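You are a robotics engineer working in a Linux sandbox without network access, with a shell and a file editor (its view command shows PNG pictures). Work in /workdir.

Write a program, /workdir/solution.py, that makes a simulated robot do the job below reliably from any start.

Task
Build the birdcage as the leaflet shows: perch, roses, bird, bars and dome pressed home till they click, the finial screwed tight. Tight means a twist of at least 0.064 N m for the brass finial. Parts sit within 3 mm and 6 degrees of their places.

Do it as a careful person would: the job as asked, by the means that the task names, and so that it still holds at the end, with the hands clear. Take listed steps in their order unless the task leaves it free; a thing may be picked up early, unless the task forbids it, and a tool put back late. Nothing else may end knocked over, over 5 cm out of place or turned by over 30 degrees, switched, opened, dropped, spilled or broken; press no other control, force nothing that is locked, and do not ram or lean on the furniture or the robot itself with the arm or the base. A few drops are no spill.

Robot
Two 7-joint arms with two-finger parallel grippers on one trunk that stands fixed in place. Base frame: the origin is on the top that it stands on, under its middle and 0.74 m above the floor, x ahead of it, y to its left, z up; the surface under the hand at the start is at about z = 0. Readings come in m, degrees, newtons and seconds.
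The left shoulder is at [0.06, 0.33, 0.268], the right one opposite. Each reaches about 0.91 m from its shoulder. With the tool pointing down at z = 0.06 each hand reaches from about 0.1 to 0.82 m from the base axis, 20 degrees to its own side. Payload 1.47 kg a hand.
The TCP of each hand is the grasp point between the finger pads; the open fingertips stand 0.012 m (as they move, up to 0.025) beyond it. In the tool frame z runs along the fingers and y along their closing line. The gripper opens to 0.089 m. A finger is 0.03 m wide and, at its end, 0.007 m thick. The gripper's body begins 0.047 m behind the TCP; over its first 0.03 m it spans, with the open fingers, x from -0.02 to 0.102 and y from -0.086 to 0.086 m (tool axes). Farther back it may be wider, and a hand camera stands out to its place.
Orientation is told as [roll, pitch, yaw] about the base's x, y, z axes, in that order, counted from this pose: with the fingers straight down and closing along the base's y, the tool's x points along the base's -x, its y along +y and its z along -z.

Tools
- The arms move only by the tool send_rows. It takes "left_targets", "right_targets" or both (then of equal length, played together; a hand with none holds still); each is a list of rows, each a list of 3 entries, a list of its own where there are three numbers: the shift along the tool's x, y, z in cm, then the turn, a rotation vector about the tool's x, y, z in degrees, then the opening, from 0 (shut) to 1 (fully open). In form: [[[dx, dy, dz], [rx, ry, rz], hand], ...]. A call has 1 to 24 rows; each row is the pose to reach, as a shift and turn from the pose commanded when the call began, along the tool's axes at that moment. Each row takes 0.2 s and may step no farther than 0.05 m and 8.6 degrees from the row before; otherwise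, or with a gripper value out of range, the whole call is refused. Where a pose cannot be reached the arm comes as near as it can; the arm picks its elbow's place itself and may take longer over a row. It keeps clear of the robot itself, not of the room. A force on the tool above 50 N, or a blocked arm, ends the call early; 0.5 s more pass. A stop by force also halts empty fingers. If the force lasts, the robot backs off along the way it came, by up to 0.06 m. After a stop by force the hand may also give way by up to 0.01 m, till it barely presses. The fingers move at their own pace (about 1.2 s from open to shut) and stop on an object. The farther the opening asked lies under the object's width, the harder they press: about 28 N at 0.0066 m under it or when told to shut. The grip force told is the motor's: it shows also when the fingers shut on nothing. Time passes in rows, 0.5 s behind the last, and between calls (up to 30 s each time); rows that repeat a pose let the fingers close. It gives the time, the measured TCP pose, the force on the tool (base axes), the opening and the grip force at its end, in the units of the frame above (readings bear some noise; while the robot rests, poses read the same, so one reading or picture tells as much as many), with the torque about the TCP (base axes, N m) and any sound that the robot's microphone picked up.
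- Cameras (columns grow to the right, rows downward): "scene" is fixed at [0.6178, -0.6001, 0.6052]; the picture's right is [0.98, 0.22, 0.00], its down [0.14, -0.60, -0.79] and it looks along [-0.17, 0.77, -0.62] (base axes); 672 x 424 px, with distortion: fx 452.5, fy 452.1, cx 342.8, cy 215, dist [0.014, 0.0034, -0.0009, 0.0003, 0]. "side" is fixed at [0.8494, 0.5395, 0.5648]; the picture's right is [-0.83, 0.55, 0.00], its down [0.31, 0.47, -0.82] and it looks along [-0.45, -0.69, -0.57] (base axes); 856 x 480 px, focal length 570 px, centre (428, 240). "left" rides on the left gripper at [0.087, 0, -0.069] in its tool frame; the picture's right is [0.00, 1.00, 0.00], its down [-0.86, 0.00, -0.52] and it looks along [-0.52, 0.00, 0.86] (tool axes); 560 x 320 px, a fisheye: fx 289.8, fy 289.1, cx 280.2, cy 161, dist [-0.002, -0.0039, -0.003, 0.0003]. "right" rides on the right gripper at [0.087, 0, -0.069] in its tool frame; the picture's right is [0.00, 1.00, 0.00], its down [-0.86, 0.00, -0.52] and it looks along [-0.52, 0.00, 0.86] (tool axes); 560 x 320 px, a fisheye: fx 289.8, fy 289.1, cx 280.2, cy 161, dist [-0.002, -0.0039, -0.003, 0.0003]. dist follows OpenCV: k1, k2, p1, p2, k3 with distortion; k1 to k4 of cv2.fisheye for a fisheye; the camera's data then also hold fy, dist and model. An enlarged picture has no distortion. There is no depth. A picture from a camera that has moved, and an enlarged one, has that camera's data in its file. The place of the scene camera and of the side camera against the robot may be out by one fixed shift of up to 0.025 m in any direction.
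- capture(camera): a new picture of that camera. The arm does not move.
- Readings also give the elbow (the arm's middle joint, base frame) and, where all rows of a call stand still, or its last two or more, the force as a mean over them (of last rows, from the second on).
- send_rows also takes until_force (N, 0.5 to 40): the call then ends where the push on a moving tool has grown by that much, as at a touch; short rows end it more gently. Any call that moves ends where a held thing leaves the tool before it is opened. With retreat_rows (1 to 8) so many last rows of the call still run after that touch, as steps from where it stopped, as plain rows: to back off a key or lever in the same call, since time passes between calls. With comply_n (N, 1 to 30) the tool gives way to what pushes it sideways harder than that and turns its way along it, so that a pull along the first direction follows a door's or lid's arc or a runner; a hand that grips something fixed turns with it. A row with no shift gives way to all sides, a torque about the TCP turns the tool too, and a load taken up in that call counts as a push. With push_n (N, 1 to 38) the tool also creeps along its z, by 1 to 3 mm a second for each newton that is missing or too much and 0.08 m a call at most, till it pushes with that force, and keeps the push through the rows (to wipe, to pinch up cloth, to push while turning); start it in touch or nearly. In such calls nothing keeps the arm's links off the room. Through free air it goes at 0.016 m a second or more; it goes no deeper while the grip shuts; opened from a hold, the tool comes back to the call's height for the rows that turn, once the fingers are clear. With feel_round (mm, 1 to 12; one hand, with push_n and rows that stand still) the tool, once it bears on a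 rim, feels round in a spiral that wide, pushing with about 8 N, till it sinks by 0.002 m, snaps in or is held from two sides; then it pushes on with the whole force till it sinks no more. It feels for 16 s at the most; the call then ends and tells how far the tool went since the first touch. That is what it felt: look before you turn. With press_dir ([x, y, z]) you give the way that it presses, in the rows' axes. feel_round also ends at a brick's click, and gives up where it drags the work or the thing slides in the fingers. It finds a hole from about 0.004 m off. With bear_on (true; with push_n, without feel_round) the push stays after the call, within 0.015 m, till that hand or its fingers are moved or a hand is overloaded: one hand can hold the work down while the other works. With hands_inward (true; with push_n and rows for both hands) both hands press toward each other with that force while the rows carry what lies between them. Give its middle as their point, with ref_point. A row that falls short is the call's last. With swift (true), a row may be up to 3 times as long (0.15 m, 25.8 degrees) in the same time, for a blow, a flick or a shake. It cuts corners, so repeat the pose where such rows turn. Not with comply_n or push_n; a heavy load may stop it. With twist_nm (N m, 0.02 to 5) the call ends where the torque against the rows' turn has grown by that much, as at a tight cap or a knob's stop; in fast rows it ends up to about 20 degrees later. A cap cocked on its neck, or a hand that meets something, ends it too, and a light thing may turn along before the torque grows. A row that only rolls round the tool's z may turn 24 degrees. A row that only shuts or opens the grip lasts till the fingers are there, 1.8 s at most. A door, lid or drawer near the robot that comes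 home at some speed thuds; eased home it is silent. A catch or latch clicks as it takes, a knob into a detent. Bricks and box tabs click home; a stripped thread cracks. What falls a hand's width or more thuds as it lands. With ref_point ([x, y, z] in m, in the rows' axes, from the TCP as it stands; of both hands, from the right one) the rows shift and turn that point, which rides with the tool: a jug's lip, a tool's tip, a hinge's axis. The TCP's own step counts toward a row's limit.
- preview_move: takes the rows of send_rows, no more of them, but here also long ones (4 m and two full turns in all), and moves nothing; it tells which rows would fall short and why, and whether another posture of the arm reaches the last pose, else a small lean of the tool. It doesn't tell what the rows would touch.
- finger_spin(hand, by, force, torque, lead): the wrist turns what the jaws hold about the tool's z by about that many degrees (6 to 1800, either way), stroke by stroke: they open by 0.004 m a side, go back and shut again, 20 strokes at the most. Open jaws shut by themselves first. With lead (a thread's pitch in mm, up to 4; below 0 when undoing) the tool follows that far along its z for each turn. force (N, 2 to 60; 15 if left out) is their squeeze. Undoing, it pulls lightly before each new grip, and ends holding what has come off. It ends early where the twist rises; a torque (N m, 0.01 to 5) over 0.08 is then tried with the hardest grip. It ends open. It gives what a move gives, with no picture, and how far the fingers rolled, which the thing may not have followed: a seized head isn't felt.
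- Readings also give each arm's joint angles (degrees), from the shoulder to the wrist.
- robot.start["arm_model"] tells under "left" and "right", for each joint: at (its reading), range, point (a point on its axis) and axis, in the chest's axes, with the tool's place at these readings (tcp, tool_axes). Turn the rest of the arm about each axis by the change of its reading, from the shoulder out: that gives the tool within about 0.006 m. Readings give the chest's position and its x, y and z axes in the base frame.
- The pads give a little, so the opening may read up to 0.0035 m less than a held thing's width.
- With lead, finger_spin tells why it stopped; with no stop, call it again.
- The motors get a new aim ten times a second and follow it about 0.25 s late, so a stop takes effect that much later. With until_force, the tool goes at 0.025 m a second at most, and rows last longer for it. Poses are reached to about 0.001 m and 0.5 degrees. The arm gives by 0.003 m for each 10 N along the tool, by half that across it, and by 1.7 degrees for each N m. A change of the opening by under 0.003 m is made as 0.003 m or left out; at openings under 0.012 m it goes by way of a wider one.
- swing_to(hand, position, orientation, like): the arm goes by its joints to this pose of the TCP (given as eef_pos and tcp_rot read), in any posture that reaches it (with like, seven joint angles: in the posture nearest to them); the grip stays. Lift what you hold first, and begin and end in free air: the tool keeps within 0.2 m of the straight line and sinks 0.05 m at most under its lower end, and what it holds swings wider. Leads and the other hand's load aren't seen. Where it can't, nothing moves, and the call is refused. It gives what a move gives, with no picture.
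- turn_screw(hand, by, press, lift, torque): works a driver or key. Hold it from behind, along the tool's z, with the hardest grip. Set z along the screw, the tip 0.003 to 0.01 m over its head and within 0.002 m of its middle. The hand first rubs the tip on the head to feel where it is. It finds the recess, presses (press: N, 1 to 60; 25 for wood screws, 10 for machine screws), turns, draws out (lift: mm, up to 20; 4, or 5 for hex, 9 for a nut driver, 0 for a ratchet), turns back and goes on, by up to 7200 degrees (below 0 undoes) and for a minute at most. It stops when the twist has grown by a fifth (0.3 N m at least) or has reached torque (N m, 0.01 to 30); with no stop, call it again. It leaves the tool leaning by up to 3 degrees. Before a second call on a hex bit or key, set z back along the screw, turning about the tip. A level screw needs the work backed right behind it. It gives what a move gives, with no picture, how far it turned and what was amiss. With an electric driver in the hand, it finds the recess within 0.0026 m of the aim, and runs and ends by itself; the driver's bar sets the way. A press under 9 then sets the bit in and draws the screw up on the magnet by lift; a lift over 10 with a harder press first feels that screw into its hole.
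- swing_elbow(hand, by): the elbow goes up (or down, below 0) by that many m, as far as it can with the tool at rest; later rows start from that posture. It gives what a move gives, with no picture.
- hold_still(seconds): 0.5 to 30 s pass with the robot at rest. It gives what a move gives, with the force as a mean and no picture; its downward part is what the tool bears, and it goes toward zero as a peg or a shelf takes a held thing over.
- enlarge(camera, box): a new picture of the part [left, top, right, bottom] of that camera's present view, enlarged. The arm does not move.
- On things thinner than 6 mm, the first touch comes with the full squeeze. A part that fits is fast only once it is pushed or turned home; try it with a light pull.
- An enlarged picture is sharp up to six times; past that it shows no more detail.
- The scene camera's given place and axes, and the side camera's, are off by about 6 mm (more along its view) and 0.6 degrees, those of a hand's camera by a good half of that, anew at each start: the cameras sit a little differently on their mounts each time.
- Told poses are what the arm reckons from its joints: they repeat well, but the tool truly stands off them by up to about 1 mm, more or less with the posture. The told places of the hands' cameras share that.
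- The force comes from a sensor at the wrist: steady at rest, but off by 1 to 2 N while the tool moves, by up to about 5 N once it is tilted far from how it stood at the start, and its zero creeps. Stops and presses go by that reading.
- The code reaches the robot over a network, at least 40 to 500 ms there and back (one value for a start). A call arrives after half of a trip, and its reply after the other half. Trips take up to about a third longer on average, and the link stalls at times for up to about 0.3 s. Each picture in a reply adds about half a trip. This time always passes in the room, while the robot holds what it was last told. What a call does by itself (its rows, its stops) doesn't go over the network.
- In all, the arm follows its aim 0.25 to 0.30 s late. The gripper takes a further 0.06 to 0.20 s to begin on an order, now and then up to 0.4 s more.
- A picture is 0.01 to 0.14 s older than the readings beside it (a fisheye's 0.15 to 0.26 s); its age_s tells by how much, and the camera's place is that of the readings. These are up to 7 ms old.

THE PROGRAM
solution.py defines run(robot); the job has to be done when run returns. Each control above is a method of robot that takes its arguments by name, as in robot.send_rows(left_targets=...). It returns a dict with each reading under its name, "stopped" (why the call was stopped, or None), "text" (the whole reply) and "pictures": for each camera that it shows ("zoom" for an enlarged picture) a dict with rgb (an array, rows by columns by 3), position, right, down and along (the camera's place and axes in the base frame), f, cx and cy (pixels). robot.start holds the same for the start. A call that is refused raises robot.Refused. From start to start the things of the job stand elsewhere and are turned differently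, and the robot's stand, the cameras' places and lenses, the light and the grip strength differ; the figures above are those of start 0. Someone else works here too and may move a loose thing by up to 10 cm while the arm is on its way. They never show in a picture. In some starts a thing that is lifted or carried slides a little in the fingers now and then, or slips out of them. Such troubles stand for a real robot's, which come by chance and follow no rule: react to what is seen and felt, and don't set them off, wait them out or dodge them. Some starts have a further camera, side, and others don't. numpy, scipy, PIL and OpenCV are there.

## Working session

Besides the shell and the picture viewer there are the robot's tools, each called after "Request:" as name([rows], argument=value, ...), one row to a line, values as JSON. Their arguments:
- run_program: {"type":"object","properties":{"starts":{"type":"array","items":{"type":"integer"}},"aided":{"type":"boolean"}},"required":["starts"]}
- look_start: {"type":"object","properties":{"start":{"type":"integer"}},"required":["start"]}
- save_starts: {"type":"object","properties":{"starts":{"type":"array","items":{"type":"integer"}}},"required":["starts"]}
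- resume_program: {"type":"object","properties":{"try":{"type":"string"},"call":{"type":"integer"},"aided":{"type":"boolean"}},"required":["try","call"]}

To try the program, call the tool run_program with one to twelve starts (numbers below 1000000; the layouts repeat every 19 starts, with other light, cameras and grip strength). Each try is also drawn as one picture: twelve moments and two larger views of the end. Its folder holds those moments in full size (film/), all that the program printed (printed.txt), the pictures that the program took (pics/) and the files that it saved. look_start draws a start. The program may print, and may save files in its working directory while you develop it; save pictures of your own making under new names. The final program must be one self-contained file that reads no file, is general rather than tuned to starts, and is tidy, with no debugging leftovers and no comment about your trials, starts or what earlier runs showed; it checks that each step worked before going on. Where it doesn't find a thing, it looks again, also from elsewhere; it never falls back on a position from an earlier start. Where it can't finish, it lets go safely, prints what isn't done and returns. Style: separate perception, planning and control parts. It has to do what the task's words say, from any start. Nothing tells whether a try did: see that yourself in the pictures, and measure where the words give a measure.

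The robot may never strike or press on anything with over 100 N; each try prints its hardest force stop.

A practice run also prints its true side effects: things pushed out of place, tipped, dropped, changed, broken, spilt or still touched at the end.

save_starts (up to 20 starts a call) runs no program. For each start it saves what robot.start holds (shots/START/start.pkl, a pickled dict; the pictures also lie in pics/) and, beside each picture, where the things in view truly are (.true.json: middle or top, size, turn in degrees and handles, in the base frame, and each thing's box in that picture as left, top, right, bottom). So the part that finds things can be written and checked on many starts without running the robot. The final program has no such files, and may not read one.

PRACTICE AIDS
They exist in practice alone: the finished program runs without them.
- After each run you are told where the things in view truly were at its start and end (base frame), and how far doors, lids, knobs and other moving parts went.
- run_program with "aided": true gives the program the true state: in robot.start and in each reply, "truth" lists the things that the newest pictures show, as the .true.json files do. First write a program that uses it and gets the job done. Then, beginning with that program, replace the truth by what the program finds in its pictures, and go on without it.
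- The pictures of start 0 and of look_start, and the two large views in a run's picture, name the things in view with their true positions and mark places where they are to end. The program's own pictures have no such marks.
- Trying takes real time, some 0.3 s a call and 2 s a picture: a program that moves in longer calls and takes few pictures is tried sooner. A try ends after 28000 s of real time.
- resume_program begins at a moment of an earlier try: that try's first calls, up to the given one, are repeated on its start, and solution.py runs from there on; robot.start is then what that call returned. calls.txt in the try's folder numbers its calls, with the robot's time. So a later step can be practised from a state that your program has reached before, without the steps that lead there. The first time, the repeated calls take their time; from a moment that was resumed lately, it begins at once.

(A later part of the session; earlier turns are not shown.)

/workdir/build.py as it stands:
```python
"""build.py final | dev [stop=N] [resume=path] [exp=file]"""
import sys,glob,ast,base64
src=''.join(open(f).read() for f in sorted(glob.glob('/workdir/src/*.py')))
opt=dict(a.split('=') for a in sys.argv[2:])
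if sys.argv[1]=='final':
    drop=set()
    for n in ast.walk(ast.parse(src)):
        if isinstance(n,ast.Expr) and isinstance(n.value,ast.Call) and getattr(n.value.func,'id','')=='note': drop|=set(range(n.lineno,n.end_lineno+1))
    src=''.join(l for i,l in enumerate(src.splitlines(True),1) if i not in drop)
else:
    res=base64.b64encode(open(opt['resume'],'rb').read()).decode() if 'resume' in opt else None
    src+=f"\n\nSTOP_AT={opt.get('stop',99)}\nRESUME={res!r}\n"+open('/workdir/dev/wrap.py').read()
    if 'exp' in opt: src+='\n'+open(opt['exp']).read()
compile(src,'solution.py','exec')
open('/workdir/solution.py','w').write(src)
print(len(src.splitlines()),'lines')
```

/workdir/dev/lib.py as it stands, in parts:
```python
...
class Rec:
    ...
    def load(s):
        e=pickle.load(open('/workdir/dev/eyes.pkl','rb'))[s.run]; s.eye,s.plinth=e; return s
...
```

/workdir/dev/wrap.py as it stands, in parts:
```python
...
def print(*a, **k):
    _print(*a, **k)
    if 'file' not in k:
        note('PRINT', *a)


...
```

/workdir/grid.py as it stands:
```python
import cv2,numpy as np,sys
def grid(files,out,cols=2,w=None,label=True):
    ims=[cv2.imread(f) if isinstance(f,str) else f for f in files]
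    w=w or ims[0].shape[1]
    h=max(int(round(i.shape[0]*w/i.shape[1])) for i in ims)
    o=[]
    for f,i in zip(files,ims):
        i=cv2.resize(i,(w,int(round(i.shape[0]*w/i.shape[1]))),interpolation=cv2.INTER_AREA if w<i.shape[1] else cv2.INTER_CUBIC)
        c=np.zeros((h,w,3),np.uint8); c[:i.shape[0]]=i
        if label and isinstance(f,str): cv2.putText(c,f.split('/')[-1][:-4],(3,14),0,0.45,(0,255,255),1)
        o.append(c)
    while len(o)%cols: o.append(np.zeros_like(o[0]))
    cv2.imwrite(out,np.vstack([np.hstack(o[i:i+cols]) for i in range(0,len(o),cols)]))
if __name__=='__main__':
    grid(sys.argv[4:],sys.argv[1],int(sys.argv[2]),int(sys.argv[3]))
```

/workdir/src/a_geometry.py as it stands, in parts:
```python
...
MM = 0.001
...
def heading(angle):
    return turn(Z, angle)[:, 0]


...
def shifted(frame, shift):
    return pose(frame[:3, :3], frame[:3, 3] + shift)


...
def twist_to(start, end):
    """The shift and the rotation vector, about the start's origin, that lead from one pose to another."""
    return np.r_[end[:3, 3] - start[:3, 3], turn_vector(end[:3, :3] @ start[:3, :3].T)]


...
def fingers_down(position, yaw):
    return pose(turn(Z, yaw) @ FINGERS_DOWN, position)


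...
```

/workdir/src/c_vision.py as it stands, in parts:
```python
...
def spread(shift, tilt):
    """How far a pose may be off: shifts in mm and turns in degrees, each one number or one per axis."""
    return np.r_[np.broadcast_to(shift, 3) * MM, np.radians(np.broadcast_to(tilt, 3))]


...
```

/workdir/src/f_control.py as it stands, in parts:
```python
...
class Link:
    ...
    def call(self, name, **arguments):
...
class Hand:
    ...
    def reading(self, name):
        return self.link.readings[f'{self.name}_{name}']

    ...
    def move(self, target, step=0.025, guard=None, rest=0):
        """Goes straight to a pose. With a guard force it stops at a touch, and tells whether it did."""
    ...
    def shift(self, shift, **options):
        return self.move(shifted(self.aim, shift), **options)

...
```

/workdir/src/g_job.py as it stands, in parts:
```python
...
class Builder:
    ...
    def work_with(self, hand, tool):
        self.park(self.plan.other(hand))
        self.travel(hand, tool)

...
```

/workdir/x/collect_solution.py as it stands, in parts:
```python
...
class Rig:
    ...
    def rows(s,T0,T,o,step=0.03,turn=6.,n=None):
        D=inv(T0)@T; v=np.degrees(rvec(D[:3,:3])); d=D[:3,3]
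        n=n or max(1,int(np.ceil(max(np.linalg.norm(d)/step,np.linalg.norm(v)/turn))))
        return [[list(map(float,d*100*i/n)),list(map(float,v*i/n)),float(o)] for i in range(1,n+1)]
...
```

Request:
run_program(starts=[18])

```text
start 18: the program ran to its end; ended at 425 s after 220 calls; force stops 0; side effects: none; picture: runs/015_start18/film.png
truly, at the start (base frame, m): green cage ring middle [0.475, -0.205, 0.024], turned 90.0 degrees; turned perch middle [0.525, -0.085, 0.041], turned 90.0 degrees; china bluebird middle [0.484, -0.092, 0.021], turned 80.0 degrees; mauve paper rose middle [0.555, -0.017, 0.022], turned -115.0 degrees; mauve paper rose middle [0.56, 0.142, 0.022], turned -123.0 degrees; cage bar middle [0.345, -0.125, 0.076], turned 90.0 degrees; cage bar middle [0.345, -0.17, 0.076], turned 90.0 degrees; cage bar middle [0.345, -0.215, 0.076], turned 90.0 degrees; cage bar middle [0.345, -0.26, 0.076], turned 90.0 degrees; cage bar middle [0.345, 0.125, 0.076], turned 90.0 degrees; cage bar middle [0.345, 0.17, 0.076], turned 90.0 degrees; cage bar middle [0.345, 0.215, 0.076], turned 90.0 degrees; cage bar middle [0.345, 0.26, 0.076], turned 90.0 degrees; wire dome middle [0.424, 0.169, 0.05], turned -88.0 degrees; brass finial middle [0.532, 0.259, 0.025], turned -168.0 degrees; green cage plinth middle [0.38, 0.0, 0.02], turned 90.0 degrees
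truly, at the end (base frame, m): green cage ring middle [0.475, -0.205, 0.024], turned 90.0 degrees; turned perch middle [0.378, 0.0, 0.043], turned -177.0 degrees; china bluebird middle [0.484, -0.092, 0.021], turned 80.0 degrees; mauve paper rose middle [0.555, -0.016, 0.022], turned -115.0 degrees; mauve paper rose middle [0.56, 0.142, 0.022], turned -123.0 degrees; cage bar middle [0.345, -0.125, 0.076], turned 90.0 degrees; cage bar middle [0.345, -0.17, 0.076], turned 90.0 degrees; cage bar middle [0.345, -0.215, 0.076], turned 90.0 degrees; cage bar middle [0.345, -0.26, 0.076], turned 90.0 degrees; cage bar middle [0.345, 0.125, 0.076], turned 90.0 degrees; cage bar middle [0.345, 0.17, 0.076], turned 90.0 degrees; cage bar middle [0.345, 0.215, 0.076], turned 90.0 degrees; cage bar middle [0.345, 0.26, 0.076], turned 90.0 degrees; wire dome middle [0.424, 0.169, 0.05], turned -88.0 degrees; brass finial middle [0.532, 0.259, 0.025], turned -168.0 degrees
Fitting the rose: there is no room to take the rose.
Fitting the rose: there is no room to take the rose.
Fitting the rose: no rose is to be seen that a hand can take.
Fitting the rose: the right hand has no way to its aim.
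Fitting the rose: the right hand has no way to its aim.
Fitting the rose: the right hand has no way to its aim.
built 1 time 425 cpu 50
```

```bash
cd /workdir; cat > L <<'E'
#!/bin/bash
# L run [from-call] [to-call] : log without routes and survey lists
awk -v a=${2:-0} -v b=${3:-99999} '$1+0>=a && $1+0<=b && $0 !~ /^        / && $4!="route"' /workdir/runs/$1/log.txt | tr -s ' ' | cut -c1-${W:-170}
E
chmod +x L; ./L 015_start18
```

```text
 0 0.0 0 step 0 perch 0
 45 81.8 7 calibrate right 0.9917 [ 0.3803 -0.0002 0.028 ] [-3.75 0.92 -0.85 -0.21 0.34 0.41] [001]
 57 103.6 7 calibrate left 0.9884 [ 0.3795 -0.0001 0.028 ] [-0.65 2.24 0.53 -0.2 -0.13 0.07] [002]
 57 103.6 22 survey [003]
 57 103.6 22 step 0 perch surveyed
 62 131.2 23 inspect perch True 0.7002 [ 0.5253 -0.0853 0.0404] [-0.0038 -0.0087 1. ] [004]
 62 131.2 23 pick right 1 True [ 0.5252 -0.0855 0.0728] [ 0.0038 0.0087 -1. ] 0.026
 66 139.0 23 inspect perch True 0.6774 [ 0.5253 -0.0853 0.0403] [-0.0031 -0.0055 1. ] [005]
 70 147.1 23 grasp 0 0.0127 28 [ 0.2 -0.5 0.1]
 81 168.5 25 gauge perch 0.7646 [ 0.0037 0.0878 -0.9463 0.0114 0.2398 0.3793] [ 0.7822 -0.1101 0.088 0.0157 0.0275 0.0391] [006]
 88 181.7 25 sight 0.9884 [ 0.723 -0.1077 -0.1516 0.0224 -0.0081 -0.2447] [007]
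 96 192.6 25 settle 6 [ 0.7573 -0.1276 0.2735]
 97 194.8 25 send_rows stopped in row 6 (right hand): the force on the tool changed by as much as was asked; the commanded pose now lies on the row's line, as far along a
 97 194.8 25 peck [0. 0. 0.] 1.274 [-0.1 -0.5 0.1] [-0.16 0.03 8.73]
 103 202.2 25 settle 4 [ 0.0573 -0.0276 -0.4265]
 104 204.3 25 send_rows stopped in row 7 (right hand): the force on the tool changed by as much as was asked; the commanded pose now lies on the row's line, as far along 
 104 204.3 25 peck [0.8 0. 0. ] 1.674 [-0.3 0.4 0.1] [0.94 0.13 8.33]
 113 215.5 25 settle 6 [-0.4427 -0.0276 -0.3265]
 114 218.0 25 peck [-0.8 0. 0. ] 4.874 [-0.2 0.3 0.4] [-1.56 0.53 5.13]
 115 219.3 25 press [-0.4 0.3 0.2] [ 0.6 -0.9 -1.2 0. 0. 0. ]
 116 220.6 25 press [ 0.2 -0.1 0.3] [ 0. 0. -2.3 -0.09 -0.04 0. ]
 117 221.9 25 press [-0.5 0.5 0.5] [-0.1 0. -3.4 0. 0. 0. ]
 118 223.2 25 press [-1.1 0.7 0.5] [ 0. 0. -4.3 0. 0. 0. ]
 119 224.6 25 press [-0.6 0.8 0.8] [-0.2 0. -5.2 0. 0. 0. ]
 120 225.8 25 press [-0.7 0.4 2.9] [ 0. 0.2 -5.2 0. 0. 0. ]
 121 227.1 25 press [-1.2 -0.3 5.4] [ 0.1 0.2 -5.3 0. 0. 0. ]
 122 228.4 25 press [ 0.1 -0.7 7.2] [ 0. 0.3 -5.3 -0.01 -0.22 -0.1 ]
 123 229.7 25 press [-0.1 0.4 8.1] [-0.2 0.1 -5.4 0.22 -0.23 -0. ]
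 124 231.0 25 press [-0.5 0.2 9.8] [-0.1 0.2 -5.4 0.04 -0.09 -0. ]
 125 232.3 25 press [-0.2 0.7 10.9] [-0.2 0.1 -5.4 0.22 -0.23 -0. ]
 126 233.6 25 press [ 0.6 1. 12.2] [-0.2 0.2 -5.5 0. 0. 0. ]
 127 234.8 25 press [ 0.4 0.9 12.4] [-0.4 0.1 -5.5 -0.04 0.09 0. ]
 128 236.2 25 press [ 0.2 0.3 14.2] [-0.4 0.1 -5.5 -0.04 0.09 0. ]
 129 237.4 25 send_rows None ['heard: snap'] 
 129 237.4 25 press [ 0.4 0.3 14.3] [-0.2 0.1 -6.6 -0.04 0.09 0. ]
 130 239.5 25 pressed True [-2.14 0.33 -1.47]
 132 242.7 25 step 1 rose 0
 137 252.0 27 inspect rose True 0.3649 [ 0.5521 -0.0154 0.02 ] [ 0.602 -0.287 0.7451] [008]
 137 252.0 29 PRINT Fitting the rose: there is no room to take the rose.
 139 259.0 29 step 1 rose 1
 144 267.3 31 inspect rose True 0.3434 [0.5575 0.1437 0.0201] [ 0.556 -0.3786 0.74 ] [009]
 144 267.3 38 PRINT Fitting the rose: there is no room to take the rose.
 146 279.5 38 step 1 rose 2
 146 279.5 46 PRINT Fitting the rose: no rose is to be seen that a hand can take.
 148 291.3 46 step 1 rose 3
 170 328.0 48 PRINT Fitting the rose: the right hand has no way to its aim.
 172 333.5 48 step 1 rose 4
 194 372.9 49 PRINT Fitting the rose: the right hand has no way to its aim.
 196 378.5 49 step 1 rose 5
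 218 419.2 50 PRINT Fitting the rose: the right hand has no way to its aim.
 220 424.7 50 PRINT built 1 time 425 cpu 50
```

```bash
cd /workdir; grep -m1 'stopped in row' runs/015_start18/log.txt; grep route runs/015_start18/log.txt | tail -4 | cut -c1-170; python3 grid.py v/a.png 3 500 runs/015_start18/n008_inspect.jpg runs/015_start18/n009_inspect.jpg runs/015_start18/n004_inspect.jpg
cat > dev/e1.py <<'E'
def experiment(b):
    h=b.hands[1]; b.work_with(h,fingers_down((0.38,0,0.2),-120)); T=h.aim; rows=[]
    def log(tag): rows.append((tag,h.aim,h.pose,h.joints,h.reading('ft_force')))
    h.shift(-0.03*Z); log('s')
    for ax,n in ((X,'x'),(Y,'y')):
        for d,k in((1,8),(-1,14),(1,6)):
            for i in range(k): h.shift(d*0.25*MM*ax,rest=1); log(n)
    for i in range(10): h.shift(-2*MM*Z,rest=1); log('z')
    for i in range(10): h.shift(-2*MM*Z+0.25*MM*X,rest=1); log('zx')
    for i in range(10): h.shift(-2*MM*Z-0.25*MM*Y); log('zy')
    for i in range(10): h.shift(-1*MM*Z-0.25*MM*X); log('z-x')
    for i in range(4): b.link.call('hold_still',seconds=1); log('h')
    pickle.dump(rows,open('rows.pkl','wb'))
E
python3 build.py dev resume=runs/015_start18/state_0057.pkl exp=dev/e1.py
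```

```text
  97  194.8    25     send_rows stopped in row 6 (right hand): the force on the tool changed by as much as was asked; the commanded pose now lies on the row's line, as far along as the tool got [] 
 202  390.5    49 route left [0.4667 0.4009 0.2672] [0.4667 0.2209 0.2672] [0.4667 0.2209 0.2672] [  13.   16.   -2.   90.    6.  105. -169.]
 207  401.2    50 route left [0.4667 0.2209 0.2672] [0.4667 0.0709 0.2672] [0.4667 0.0709 0.2672] [  44.   28.  -27.   75.   22.  109. -161.]
 212  406.9    50 route left [0.4667 0.0709 0.2672] [0.42  0.419 0.3  ] [0.42  0.419 0.3  ] [ 37. -29. -41. 125. -19.  79. -56.]
 213  412.6    50 route right [ 0.42  -0.421  0.3  ] [ 0.468  -0.3966  0.2658] [ 0.468  -0.3966  0.2658] [ 48.  31. -71.  91.  15. 107. 153.]
1850 lines
```

View /workdir/v/a.png

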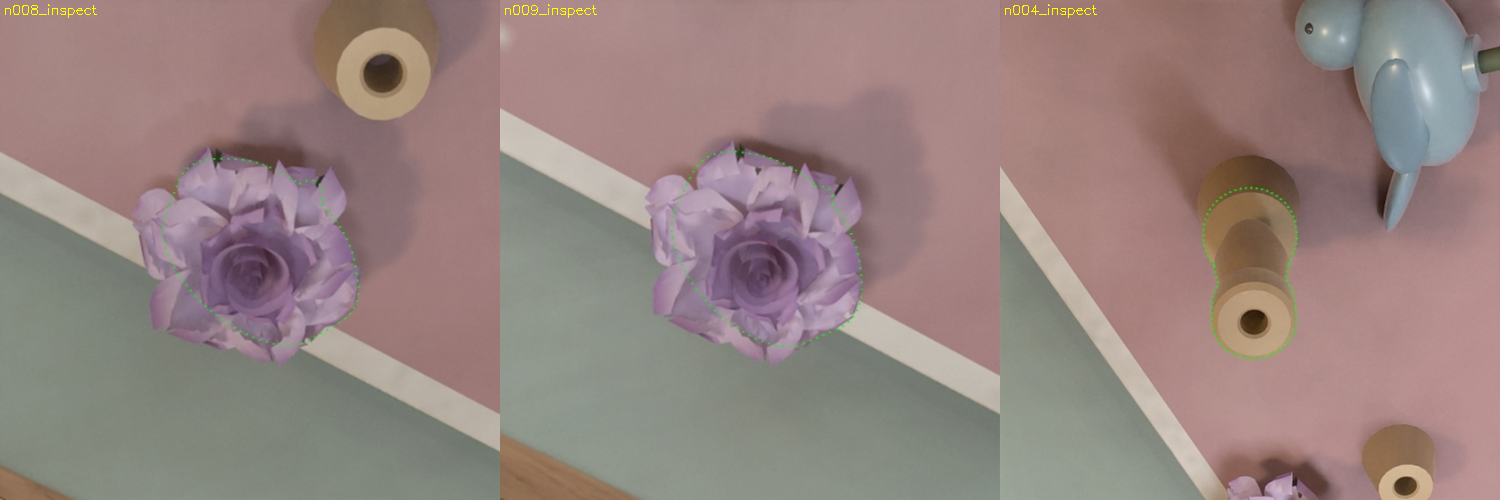

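Request:
resume_program(try="015_start18", call=57)

```text
start 18: the program ran to its end; ended at 241 s after 103 calls; force stops 0; side effects: none; picture: runs/016_start18/film.png
truly, at the start (base frame, m): green cage ring middle [0.475, -0.205, 0.024], turned 90.0 degrees; turned perch middle [0.525, -0.085, 0.041], turned 90.0 degrees; china bluebird middle [0.484, -0.092, 0.021], turned 80.0 degrees; mauve paper rose middle [0.555, -0.017, 0.022], turned -115.0 degrees; mauve paper rose middle [0.56, 0.142, 0.022], turned -123.0 degrees; cage bar middle [0.345, -0.125, 0.076], turned 90.0 degrees; cage bar middle [0.345, -0.17, 0.076], turned 90.0 degrees; cage bar middle [0.345, -0.215, 0.076], turned 90.0 degrees; cage bar middle [0.345, -0.26, 0.076], turned 90.0 degrees; cage bar middle [0.345, 0.125, 0.076], turned 90.0 degrees; cage bar middle [0.345, 0.17, 0.076], turned 90.0 degrees; cage bar middle [0.345, 0.215, 0.076], turned 90.0 degrees; cage bar middle [0.345, 0.26, 0.076], turned 90.0 degrees; wire dome middle [0.424, 0.169, 0.05], turned -88.0 degrees; brass finial middle [0.532, 0.259, 0.025], turned -168.0 degrees; green cage plinth middle [0.38, 0.0, 0.02], turned 90.0 degrees
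truly, at the end (base frame, m): green cage ring middle [0.475, -0.205, 0.024], turned 90.0 degrees; turned perch middle [0.525, -0.085, 0.041], turned 90.0 degrees; china bluebird middle [0.484, -0.092, 0.021], turned 80.0 degrees; mauve paper rose middle [0.555, -0.017, 0.022], turned -115.0 degrees; mauve paper rose middle [0.56, 0.142, 0.022], turned -123.0 degrees; cage bar middle [0.345, -0.125, 0.076], turned 90.0 degrees; cage bar middle [0.345, -0.17, 0.076], turned 90.0 degrees; cage bar middle [0.345, -0.215, 0.076], turned 90.0 degrees; cage bar middle [0.345, -0.26, 0.076], turned 90.0 degrees; cage bar middle [0.345, 0.125, 0.076], turned 90.0 degrees; cage bar middle [0.345, 0.17, 0.076], turned 90.0 degrees; cage bar middle [0.345, 0.215, 0.076], turned 90.0 degrees; cage bar middle [0.345, 0.26, 0.076], turned 90.0 degrees; wire dome middle [0.424, 0.169, 0.05], turned -88.0 degrees; brass finial middle [0.532, 0.259, 0.025], turned -168.0 degrees; green cage plinth middle [0.38, 0.0, 0.02], turned 90.0 degrees
built 0 time 241 cpu 1
```

```bash
cd /workdir/dev; cat > t11.py <<'E'
from lib import *
rows=pickle.load(open(f'../runs/{sys.argv[1]}/rows.pkl','rb')); a0=rows[0][1]; q0=rows[0][3]
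for tag,a,p,q,f in rows:
    print(tag,((a-a0)[:3,3]/MM).round(2),(twist_to(a,p)/spread(1,1)).round(2),np.degrees(q-q0).round(2))
E
python3 t11.py 016_start18 | tr -s ' ' | awk 'NR<=29 || NR>57'
```

```text
s [0. 0. 0.] [ 0.2 -0.2 0.2 0.14 0.04 0. ] [0. 0. 0. 0. 0. 0. 0.]
x [0.25 0. 0. ] [ 0.05 -0.2 0.3 0.14 0.04 0. ] [ 0. 0. 0. -0.1 0. 0. 0. ]
x [0.5 0. 0. ] [-0.2 -0.2 0.3 0.14 0.04 0. ] [ 0. 0. 0. -0.1 0. 0. 0. ]
x [0.75 0. 0. ] [-0.45 -0.2 0.3 0.14 0.04 0. ] [ 0. 0. 0. -0.1 0. 0. 0. ]
x [1. 0. 0.] [0.1 0.6 0.2 0.14 0.04 0. ] [ 0. 0.2 0. -0.3 0. 0. 0. ]
x [1.25 0. 0. ] [-0.25 0.5 0.2 0.14 0.04 0. ] [ 0. 0.2 0. -0.3 0. 0. 0. ]
x [1.5 0. 0. ] [ 0.5 -0.3 0.2 0.14 0.04 0. ] [-0.1 0.2 -0.1 -0.3 0. 0. -0.2]
x [1.75 0. 0. ] [ 0.15 -0.3 0.2 0.14 0.04 0. ] [-0.1 0.2 -0.1 -0.3 0. 0. -0.2]
x [2. 0. 0.] [-0.1 -0.3 0.2 0.14 0.04 0. ] [-0.1 0.2 -0.1 -0.3 0. 0. -0.2]
x [1.75 0. 0. ] [ 0.15 -0.3 0.2 0.14 0.04 0. ] [-0.1 0.2 -0.1 -0.3 0. 0. -0.2]
x [1.5 0. 0. ] [ 0.4 -0.3 0.2 0.14 0.04 0. ] [-0.1 0.2 -0.1 -0.3 0. 0. -0.2]
x [1.25 0. 0. ] [ 0.65 -0.3 0.2 0.14 0.04 0. ] [-0.1 0.2 -0.1 -0.3 0. 0. -0.2]
x [1. 0. 0.] [0. 0.5 0.3 0.14 0.04 0. ] [-0.1 0.2 0. -0.3 0. 0. 0. ]
x [0.75 0. 0. ] [0.25 0.4 0.3 0.14 0.04 0. ] [-0.1 0.2 0. -0.3 0. 0. 0. ]
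x [0.5 0. 0. ] [-0.3 -0.3 0.1 0.14 0.04 0. ] [-0.1 0. 0. 0. 0. 0. 0. ]
x [0.25 0. 0. ] [-0.05 -0.3 0.2 0.14 0.04 0. ] [-0.1 0. 0. -0.1 0. 0. 0. ]
x [0. 0. 0.] [ 0.2 -0.3 0.2 0.14 0.04 0. ] [-0.1 0. 0. -0.1 0. 0. 0. ]
x [-0.25 0. 0. ] [ 0.45 -0.3 0.2 0.14 0.04 0. ] [-0.1 0. 0. -0.1 0. 0. 0. ]
x [-0.5 0. 0. ] [-0. 0.4 0. 0.14 0.04 0. ] [ 0. 0. 0.1 -0.1 0. 0. 0.1]
x [-0.75 0. 0. ] [0.25 0.4 0. 0.14 0.04 0. ] [ 0. 0. 0.1 -0.1 0. 0. 0.1]
x [-1. 0. 0.] [0.5 0.4 0. 0.14 0.04 0. ] [ 0. 0. 0.1 -0.1 0. 0. 0.1]
x [-1.25 0. 0. ] [ 0.05 -0.1 0. 0.14 0.04 0. ] [ 0. -0.2 0.1 0.2 -0.1 -0.1 0.2]
x [-1.5 0. 0. ] [0.3 0. 0. 0.14 0.04 0. ] [ 0. -0.1 0.1 0.2 -0.1 -0.1 0.2]
x [-1.25 0. 0. ] [0.05 0. 0. 0.14 0.04 0. ] [ 0. -0.1 0.1 0.2 -0.1 -0.1 0.2]
x [-1. 0. 0.] [-0.2 0. 0. 0.14 0.04 0. ] [ 0. -0.1 0.1 0.2 -0.1 -0.1 0.2]
x [-0.75 0. 0. ] [-0.45 0. 0. 0.14 0.04 0. ] [ 0. -0.1 0.1 0.2 -0.1 -0.1 0.2]
x [-0.5 0. 0. ] [-0. 0.4 -0.2 0.14 0.04 0. ] [ 0. 0. 0.1 -0.1 0. -0.1 0.1]
x [-0.25 0. 0. ] [-0.25 0.3 -0.2 0.14 0.04 0. ] [ 0. 0. 0.1 0. 0. -0.1 0.1]
x [0. 0. 0.] [ 0.1 -0.3 0. 0.14 0.04 0. ] [-0.1 0. 0. 0. 0. -0.1 0. ]
z [ 0. 0. -2.] [ 0.1 -0.3 -0.5 0.14 0.04 0. ] [-0.2 0.2 0.1 0.2 0. -0.4 0. ]
z [ 0. 0. -4.] [ 0.1 -0.2 -0.6 0.14 0.04 0. ] [-0.2 0.4 0.1 0.3 0.1 -0.8 0. ]
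z [ 0. 0. -6.] [ 0.3 -0.2 -0.6 0.14 0.04 0. ] [-0.2 0.6 0.1 0.5 0.1 -1.1 -0.1]
z [ 0. 0. -8.] [ 0.4 -0.3 -0.5 0.14 0.04 0. ] [-0.2 0.8 0.1 0.6 0.1 -1.4 -0.1]
z [ 0. 0. -10.] [ 0.3 -0. -0.6 0.14 0.04 0. ] [-0.2 1. 0.2 0.7 0.2 -1.7 -0.1]
z [ 0. 0. -12.] [ 0.3 -0.2 -0.7 0.14 0.04 0. ] [-0.3 1.1 0.2 0.9 0.2 -2.1 -0.2]
z [ 0. 0. -14.] [ 0.3 -0.1 -0.4 0.14 0.04 0. ] [-0.3 1.3 0.2 1. 0.2 -2.4 -0.2]
z [ 0. 0. -16.] [ 0.3 -0.1 0.5 0.14 0.04 0. ] [-0.3 1.4 0.2 1.1 0.3 -2.6 -0.2]
z [ 0. 0. -18.] [ 0.4 -0.1 0. 0.14 0.04 0. ] [-0.3 1.6 0.2 1.4 0.3 -3. -0.2]
z [ 0. 0. -20.] [ 0.1 -0.3 0. 0.14 0.04 0. ] [-0.4 1.8 0.3 1.5 0.3 -3.3 -0.3]
zx [ 0.25 0. -22. ] [-0.15 -0.1 -0.2 0.14 0.04 0. ] [-0.4 2. 0.3 1.6 0.4 -3.7 -0.3]
zx [ 0.5 0. -24. ] [-0.2 -0.3 -0.4 0.14 0.04 0. ] [-0.4 2.2 0.3 1.8 0.4 -4. -0.3]
zx [ 0.75 0. -26. ] [-0.55 -0.1 -0.2 0.14 0.04 0. ] [-0.4 2.4 0.3 1.9 0.5 -4.3 -0.3]
zx [ 1. 0. -28.] [-0.7 0. 0. 0.14 0.04 0. ] [-0.4 2.6 0.4 2.1 0.5 -4.6 -0.4]
zx [ 1.25 0. -30. ] [ 0.25 -0.2 -0.2 0.14 0.04 -0.1 ] [-0.6 2.9 0.3 2. 0.6 -4.9 -0.6]
zx [ 1.5 0. -32. ] [ 0.1 -0.3 -0.4 0.14 0.04 0. ] [-0.6 3.1 0.4 2.1 0.6 -5.3 -0.6]
zx [ 1.75 0. -34. ] [-0.15 -0.2 -0.2 0.14 0.04 0. ] [-0.6 3.3 0.4 2.2 0.7 -5.6 -0.6]
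zx [ 2. 0. -36.] [-0.4 -0.3 -0.2 0.14 0.04 0. ] [-0.6 3.5 0.4 2.4 0.7 -5.9 -0.7]
zx [ 2.25 0. -38. ] [-0.55 -0.1 -0.2 0.14 0.04 0. ] [-0.6 3.7 0.4 2.5 0.8 -6.2 -0.7]
zx [ 2.5 0. -40. ] [-0.5 0.1 -0.6 0.14 0.04 0. ] [-0.7 4. 0.5 2.6 0.8 -6.6 -0.7]
zy [ 2.5 -0.25 -42. ] [ 0.1 -0.45 -0.3 0.14 0.04 -0.1 ] [-0.8 4.2 0.4 2.7 0.9 -6.9 -0.9]
zy [ 2.5 -0.5 -44. ] [ 0.1 -0.2 -0.4 0.14 0.04 0. ] [-0.8 4.4 0.4 2.8 0.9 -7.2 -0.9]
zy [ 2.5 -0.75 -46. ] [-0.4 -0.45 -0.6 0.14 0.04 0. ] [-0.8 4.5 0.5 3.1 0.9 -7.6 -0.9]
zy [ 2.5 -1. -48. ] [-0.2 0.1 -1. 0.14 0.04 0. ] [-0.8 4.8 0.5 3.2 1. -7.9 -1. ]
zy [ 2.5 -1.25 -50. ] [-0.4 0.45 0.3 0.14 0.04 0. ] [-0.9 4.9 0.5 3.2 1. -8.1 -1. ]
zy [ 2.5 -1.5 -52. ] [-0.5 0.4 -0.4 0.14 0.04 0. ] [-0.9 5.1 0.6 3.4 1.1 -8.5 -1. ]
zy [ 2.5 -1.75 -54. ] [-0.4 0.55 -0.4 0.14 0.04 0. ] [-0.9 5.3 0.6 3.5 1.1 -8.8 -1.1]
zy [ 2.5 -2. -56. ] [-0.4 -0.7 -0.3 0.14 0.04 -0.1 ] [-1. 5.4 0.5 3.9 1.2 -9.2 -1.2]
zy [ 2.5 -2.25 -58. ] [-0.5 -0.35 -0.7 0.14 0.04 0. ] [-1. 5.6 0.6 4. 1.2 -9.5 -1.3]
zy [ 2.5 -2.5 -60. ] [ 0. 0. -0.7 0.14 0.04 0. ] [-1.1 5.9 0.6 4. 1.3 -9.9 -1.3]
z-x [ 2.25 -2.5 -61. ] [0.25 0. 0.5 0.14 0.04 0. ] [-1.1 5.9 0.6 4. 1.3 -9.9 -1.3]
z-x [ 2. -2.5 -62. ] [-1.2 0.2 -0.8 0.14 0.04 0. ] [ -1. 6. 0.7 4.3 1.3 -10.3 -1.2]
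z-x [ 1.75 -2.5 -63. ] [-0.65 0.1 -0.5 0.14 0.04 0. ] [ -1.1 6. 0.7 4.4 1.3 -10.4 -1.2]
z-x [ 1.5 -2.5 -64. ] [-0.4 -0.2 -0.2 0.14 0.04 0. ] [ -1.1 6.1 0.7 4.4 1.3 -10.5 -1.3]
z-x [ 1.25 -2.5 -65. ] [-0.05 0. -0.4 0.14 0.04 0. ] [ -1.1 6.3 0.7 4.4 1.3 -10.7 -1.3]
z-x [ 1. -2.5 -66. ] [ 0.3 0. -0.4 0.14 0.04 0. ] [ -1.1 6.4 0.8 4.5 1.4 -10.9 -1.3]
z-x [ 0.75 -2.5 -67. ] [-0.45 0.7 -0.6 0.14 0.04 0. ] [ -1. 6.5 0.8 4.5 1.4 -11. -1.2]
z-x [ 0.5 -2.5 -68. ] [-0.1 0.6 -0.5 0.14 0.04 0. ] [ -1.1 6.6 0.8 4.6 1.4 -11.2 -1.2]
z-x [ 0.25 -2.5 -69. ] [ 0.25 0.7 -0.5 0.14 0.04 0. ] [ -1.1 6.7 0.9 4.6 1.4 -11.4 -1.2]
z-x [ 0. -2.5 -70. ] [-0.3 0. -0.5 0.14 0.04 0. ] [ -1.1 6.7 0.9 4.9 1.4 -11.6 -1.2]
h [ 0. -2.5 -70. ] [-0.3 -0.1 -0.5 0.14 0.04 0. ] [ -1.1 6.7 0.9 4.9 1.4 -11.6 -1.2]
h [ 0. -2.5 -70. ] [-0.3 -0.1 -0.5 0.14 0.04 0. ] [ -1.1 6.7 0.9 4.9 1.4 -11.6 -1.2]
h [ 0. -2.5 -70. ] [-0.3 -0.1 -0.5 0.14 0.04 0. ] [ -1.1 6.7 0.9 4.9 1.4 -11.6 -1.2]
h [ 0. -2.5 -70. ] [-0.3 -0.1 -0.5 0.14 0.04 0. ] [ -1.1 6.7 0.9 4.9 1.4 -11.6 -1.2]
```

```bash
cd /workdir; cat > dev/e1.py <<'E'
def experiment(b):
    rows=[]
    for h,p,yaw in ((b.hands[1],(0.38,0,0.085),-120),(b.hands[0],(0.40,-0.04,0.16),60),(b.hands[0],(0.36,0.02,0.07),190)):
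        b.work_with(h,fingers_down(np.array(p)+0.03*Z,yaw)); T=fingers_down(p,yaw)
        def err(): return twist_to(h.aim,h.pose)/spread(1,1)
        for i in range(10):
            T2=shifted(T,np.r_[np.random.uniform(-1,1,2)*MM,0]) if i>4 else T
            h.move(shifted(T2,(3*heading(i*72)+6*Z)*MM)); h.move(T2,step=3*MM,rest=1); e=[err()]
            for k in range(2): h.shift(-2.5*MM*Z,step=MM,guard=8); e.append(err())
            rows.append(np.array(e))
        h.shift(0.04*Z)
    pickle.dump(rows,open('rows.pkl','wb'))
E
python3 build.py dev resume=runs/015_start18/state_0057.pkl exp=dev/e1.py; python3 grid.py v/a.png 3 500 runs/012_start18/g_rose00.png runs/012_start18/g_rose10.png runs/012_start18/own_rose.png
```

```text
1849 lines
```

Request:
resume_program(try="015_start18", call=57)

```text
start 18: the program ran to its end; ended at 295 s after 128 calls; force stops 0; side effects: none; picture: runs/017_start18/film.png
truly, at the start (base frame, m): green cage ring middle [0.475, -0.205, 0.024], turned 90.0 degrees; turned perch middle [0.525, -0.085, 0.041], turned 90.0 degrees; china bluebird middle [0.484, -0.092, 0.021], turned 80.0 degrees; mauve paper rose middle [0.555, -0.017, 0.022], turned -115.0 degrees; mauve paper rose middle [0.56, 0.142, 0.022], turned -123.0 degrees; cage bar middle [0.345, -0.125, 0.076], turned 90.0 degrees; cage bar middle [0.345, -0.17, 0.076], turned 90.0 degrees; cage bar middle [0.345, -0.215, 0.076], turned 90.0 degrees; cage bar middle [0.345, -0.26, 0.076], turned 90.0 degrees; cage bar middle [0.345, 0.125, 0.076], turned 90.0 degrees; cage bar middle [0.345, 0.17, 0.076], turned 90.0 degrees; cage bar middle [0.345, 0.215, 0.076], turned 90.0 degrees; cage bar middle [0.345, 0.26, 0.076], turned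 90.0 degrees; wire dome middle [0.424, 0.169, 0.05], turned -88.0 degrees; brass finial middle [0.532, 0.259, 0.025], turned -168.0 degrees; green cage plinth middle [0.38, 0.0, 0.02], turned 90.0 degrees
truly, at the end (base frame, m): green cage ring middle [0.475, -0.205, 0.024], turned 90.0 degrees; turned perch middle [0.525, -0.085, 0.041], turned 90.0 degrees; china bluebird middle [0.484, -0.092, 0.021], turned 80.0 degrees; mauve paper rose middle [0.555, -0.017, 0.022], turned -115.0 degrees; mauve paper rose middle [0.56, 0.142, 0.022], turned -123.0 degrees; cage bar middle [0.345, -0.125, 0.076], turned 90.0 degrees; cage bar middle [0.345, -0.17, 0.076], turned 90.0 degrees; cage bar middle [0.345, -0.215, 0.076], turned 90.0 degrees; cage bar middle [0.345, -0.26, 0.076], turned 90.0 degrees; cage bar middle [0.345, 0.125, 0.076], turned 90.0 degrees; cage bar middle [0.345, 0.17, 0.076], turned 90.0 degrees; cage bar middle [0.345, 0.215, 0.076], turned 90.0 degrees; cage bar middle [0.345, 0.26, 0.076], turned 90.0 degrees; wire dome middle [0.424, 0.169, 0.05], turned -88.0 degrees; brass finial middle [0.532, 0.259, 0.025], turned -168.0 degrees; green cage plinth middle [0.38, 0.0, 0.02], turned 90.0 degrees
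built 0 time 295 cpu 1
```

View /workdir/v/a.png

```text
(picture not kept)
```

```bash
cd /workdir; python3 - <<'E'
import pickle,numpy as np
np.set_printoptions(precision=1,suppress=True,linewidth=200)
r=np.array(pickle.load(open('runs/017_start18/rows.pkl','rb')))
for k in range(3):
    for e in r[k*10:k*10+10]: print(' '.join('%4.1f %4.1f |'%tuple(x[:2]) for x in e),e[0,2:])
    print()
E
```

```text
 0.4 -0.3 |  0.6  0.2 |  0.6 -0.2 | [ 0.4 -0.   0.1  0.2]
 0.3  0.2 |  0.6  0.2 |  0.1 -0.3 | [-0.2 -0.   0.1  0.2]
 0.5  0.3 |  0.0 -0.1 |  0.1 -0.1 | [-0.2 -0.   0.1  0.2]
 0.3  0.3 |  0.3  0.3 |  0.4  0.4 | [-0.2 -0.   0.1  0.2]
-0.1 -0.0 |  0.1  0.2 |  0.2 -0.0 | [ 0.  -0.   0.1  0.2]
 0.1 -0.1 |  0.5  0.0 |  0.4  0.2 | [ 0.2 -0.   0.1  0.2]
 0.9  0.4 |  0.8  0.2 |  0.8  0.2 | [ 0.2 -0.   0.1  0.2]
 0.0  0.0 |  0.1  0.2 |  0.6  0.3 | [-0.6 -0.   0.1  0.2]
-0.0  0.2 |  0.2  0.4 |  0.1  0.3 | [ 0.1 -0.   0.1  0.2]
 0.2  0.1 |  0.4 -0.1 |  0.1  0.1 | [-0.5 -0.   0.1  0.2]

-0.1 -0.1 |  0.1 -0.1 | -0.1 -0.3 | [ 0.1 -0.1  0.   0.1]
-0.3  0.4 |  0.0  0.2 | -0.5  0.3 | [ 0.2 -0.1  0.   0.1]
-0.4  0.2 | -0.4  0.0 | -0.1 -0.1 | [ 0.  -0.1  0.   0.1]
-0.2 -0.2 | -0.3 -0.3 | -0.2 -0.2 | [-0.5 -0.1  0.   0.1]
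 0.0  0.1 |  0.2  0.0 | -0.1  0.3 | [ 0.2 -0.1  0.   0.1]
 0.1 -0.0 |  0.2  0.1 | -0.0  0.4 | [ 0.1 -0.1  0.   0.1]
 0.1 -0.0 | -0.0 -0.1 | -0.1  0.3 | [ 0.  -0.1  0.   0.1]
 0.2 -0.3 |  0.0 -0.0 | -0.2 -0.1 | [-0.1 -0.1  0.   0.1]
 0.2 -0.1 |  0.1 -0.4 | -0.1 -0.1 | [-0.2 -0.1  0.   0.1]
-0.2  0.3 |  0.0 -0.1 | -0.1 -0.0 | [ 0.3 -0.1  0.   0.1]

 0.3  0.2 |  0.0  0.3 |  0.2  0.3 | [-0.3 -0.1  0.2 -0.1]
 0.0  0.5 |  0.1  0.2 |  0.5  0.2 | [ 0.1 -0.1  0.2 -0.1]
 0.5  0.4 |  0.5  0.1 |  0.3  0.0 | [-0.2 -0.1  0.2 -0.1]
 0.2  0.2 | -0.1  0.4 |  0.0  0.2 | [ 0.  -0.1  0.2 -0.1]
-0.1  0.2 | -0.1  0.0 |  0.1  0.3 | [ 0.2 -0.1  0.2 -0.1]
 0.1  0.2 |  0.1  0.1 |  0.1  0.1 | [ 0.2 -0.1  0.2 -0.1]
 0.6  0.1 | -0.4 -0.2 | -0.9  0.0 | [ 0.6 -0.1  0.2 -0.1]
 0.0 -0.1 | -0.4 -0.1 | -0.2 -0.1 | [ 0.  -0.1  0.2 -0.1]
 0.1  0.1 |  0.1  0.2 |  0.1  0.2 | [-0.1 -0.1  0.2 -0.1]
 0.3  0.1 |  0.0  0.0 |  0.2  0.1 | [ 0.  -0.1  0.2 -0.1]
```

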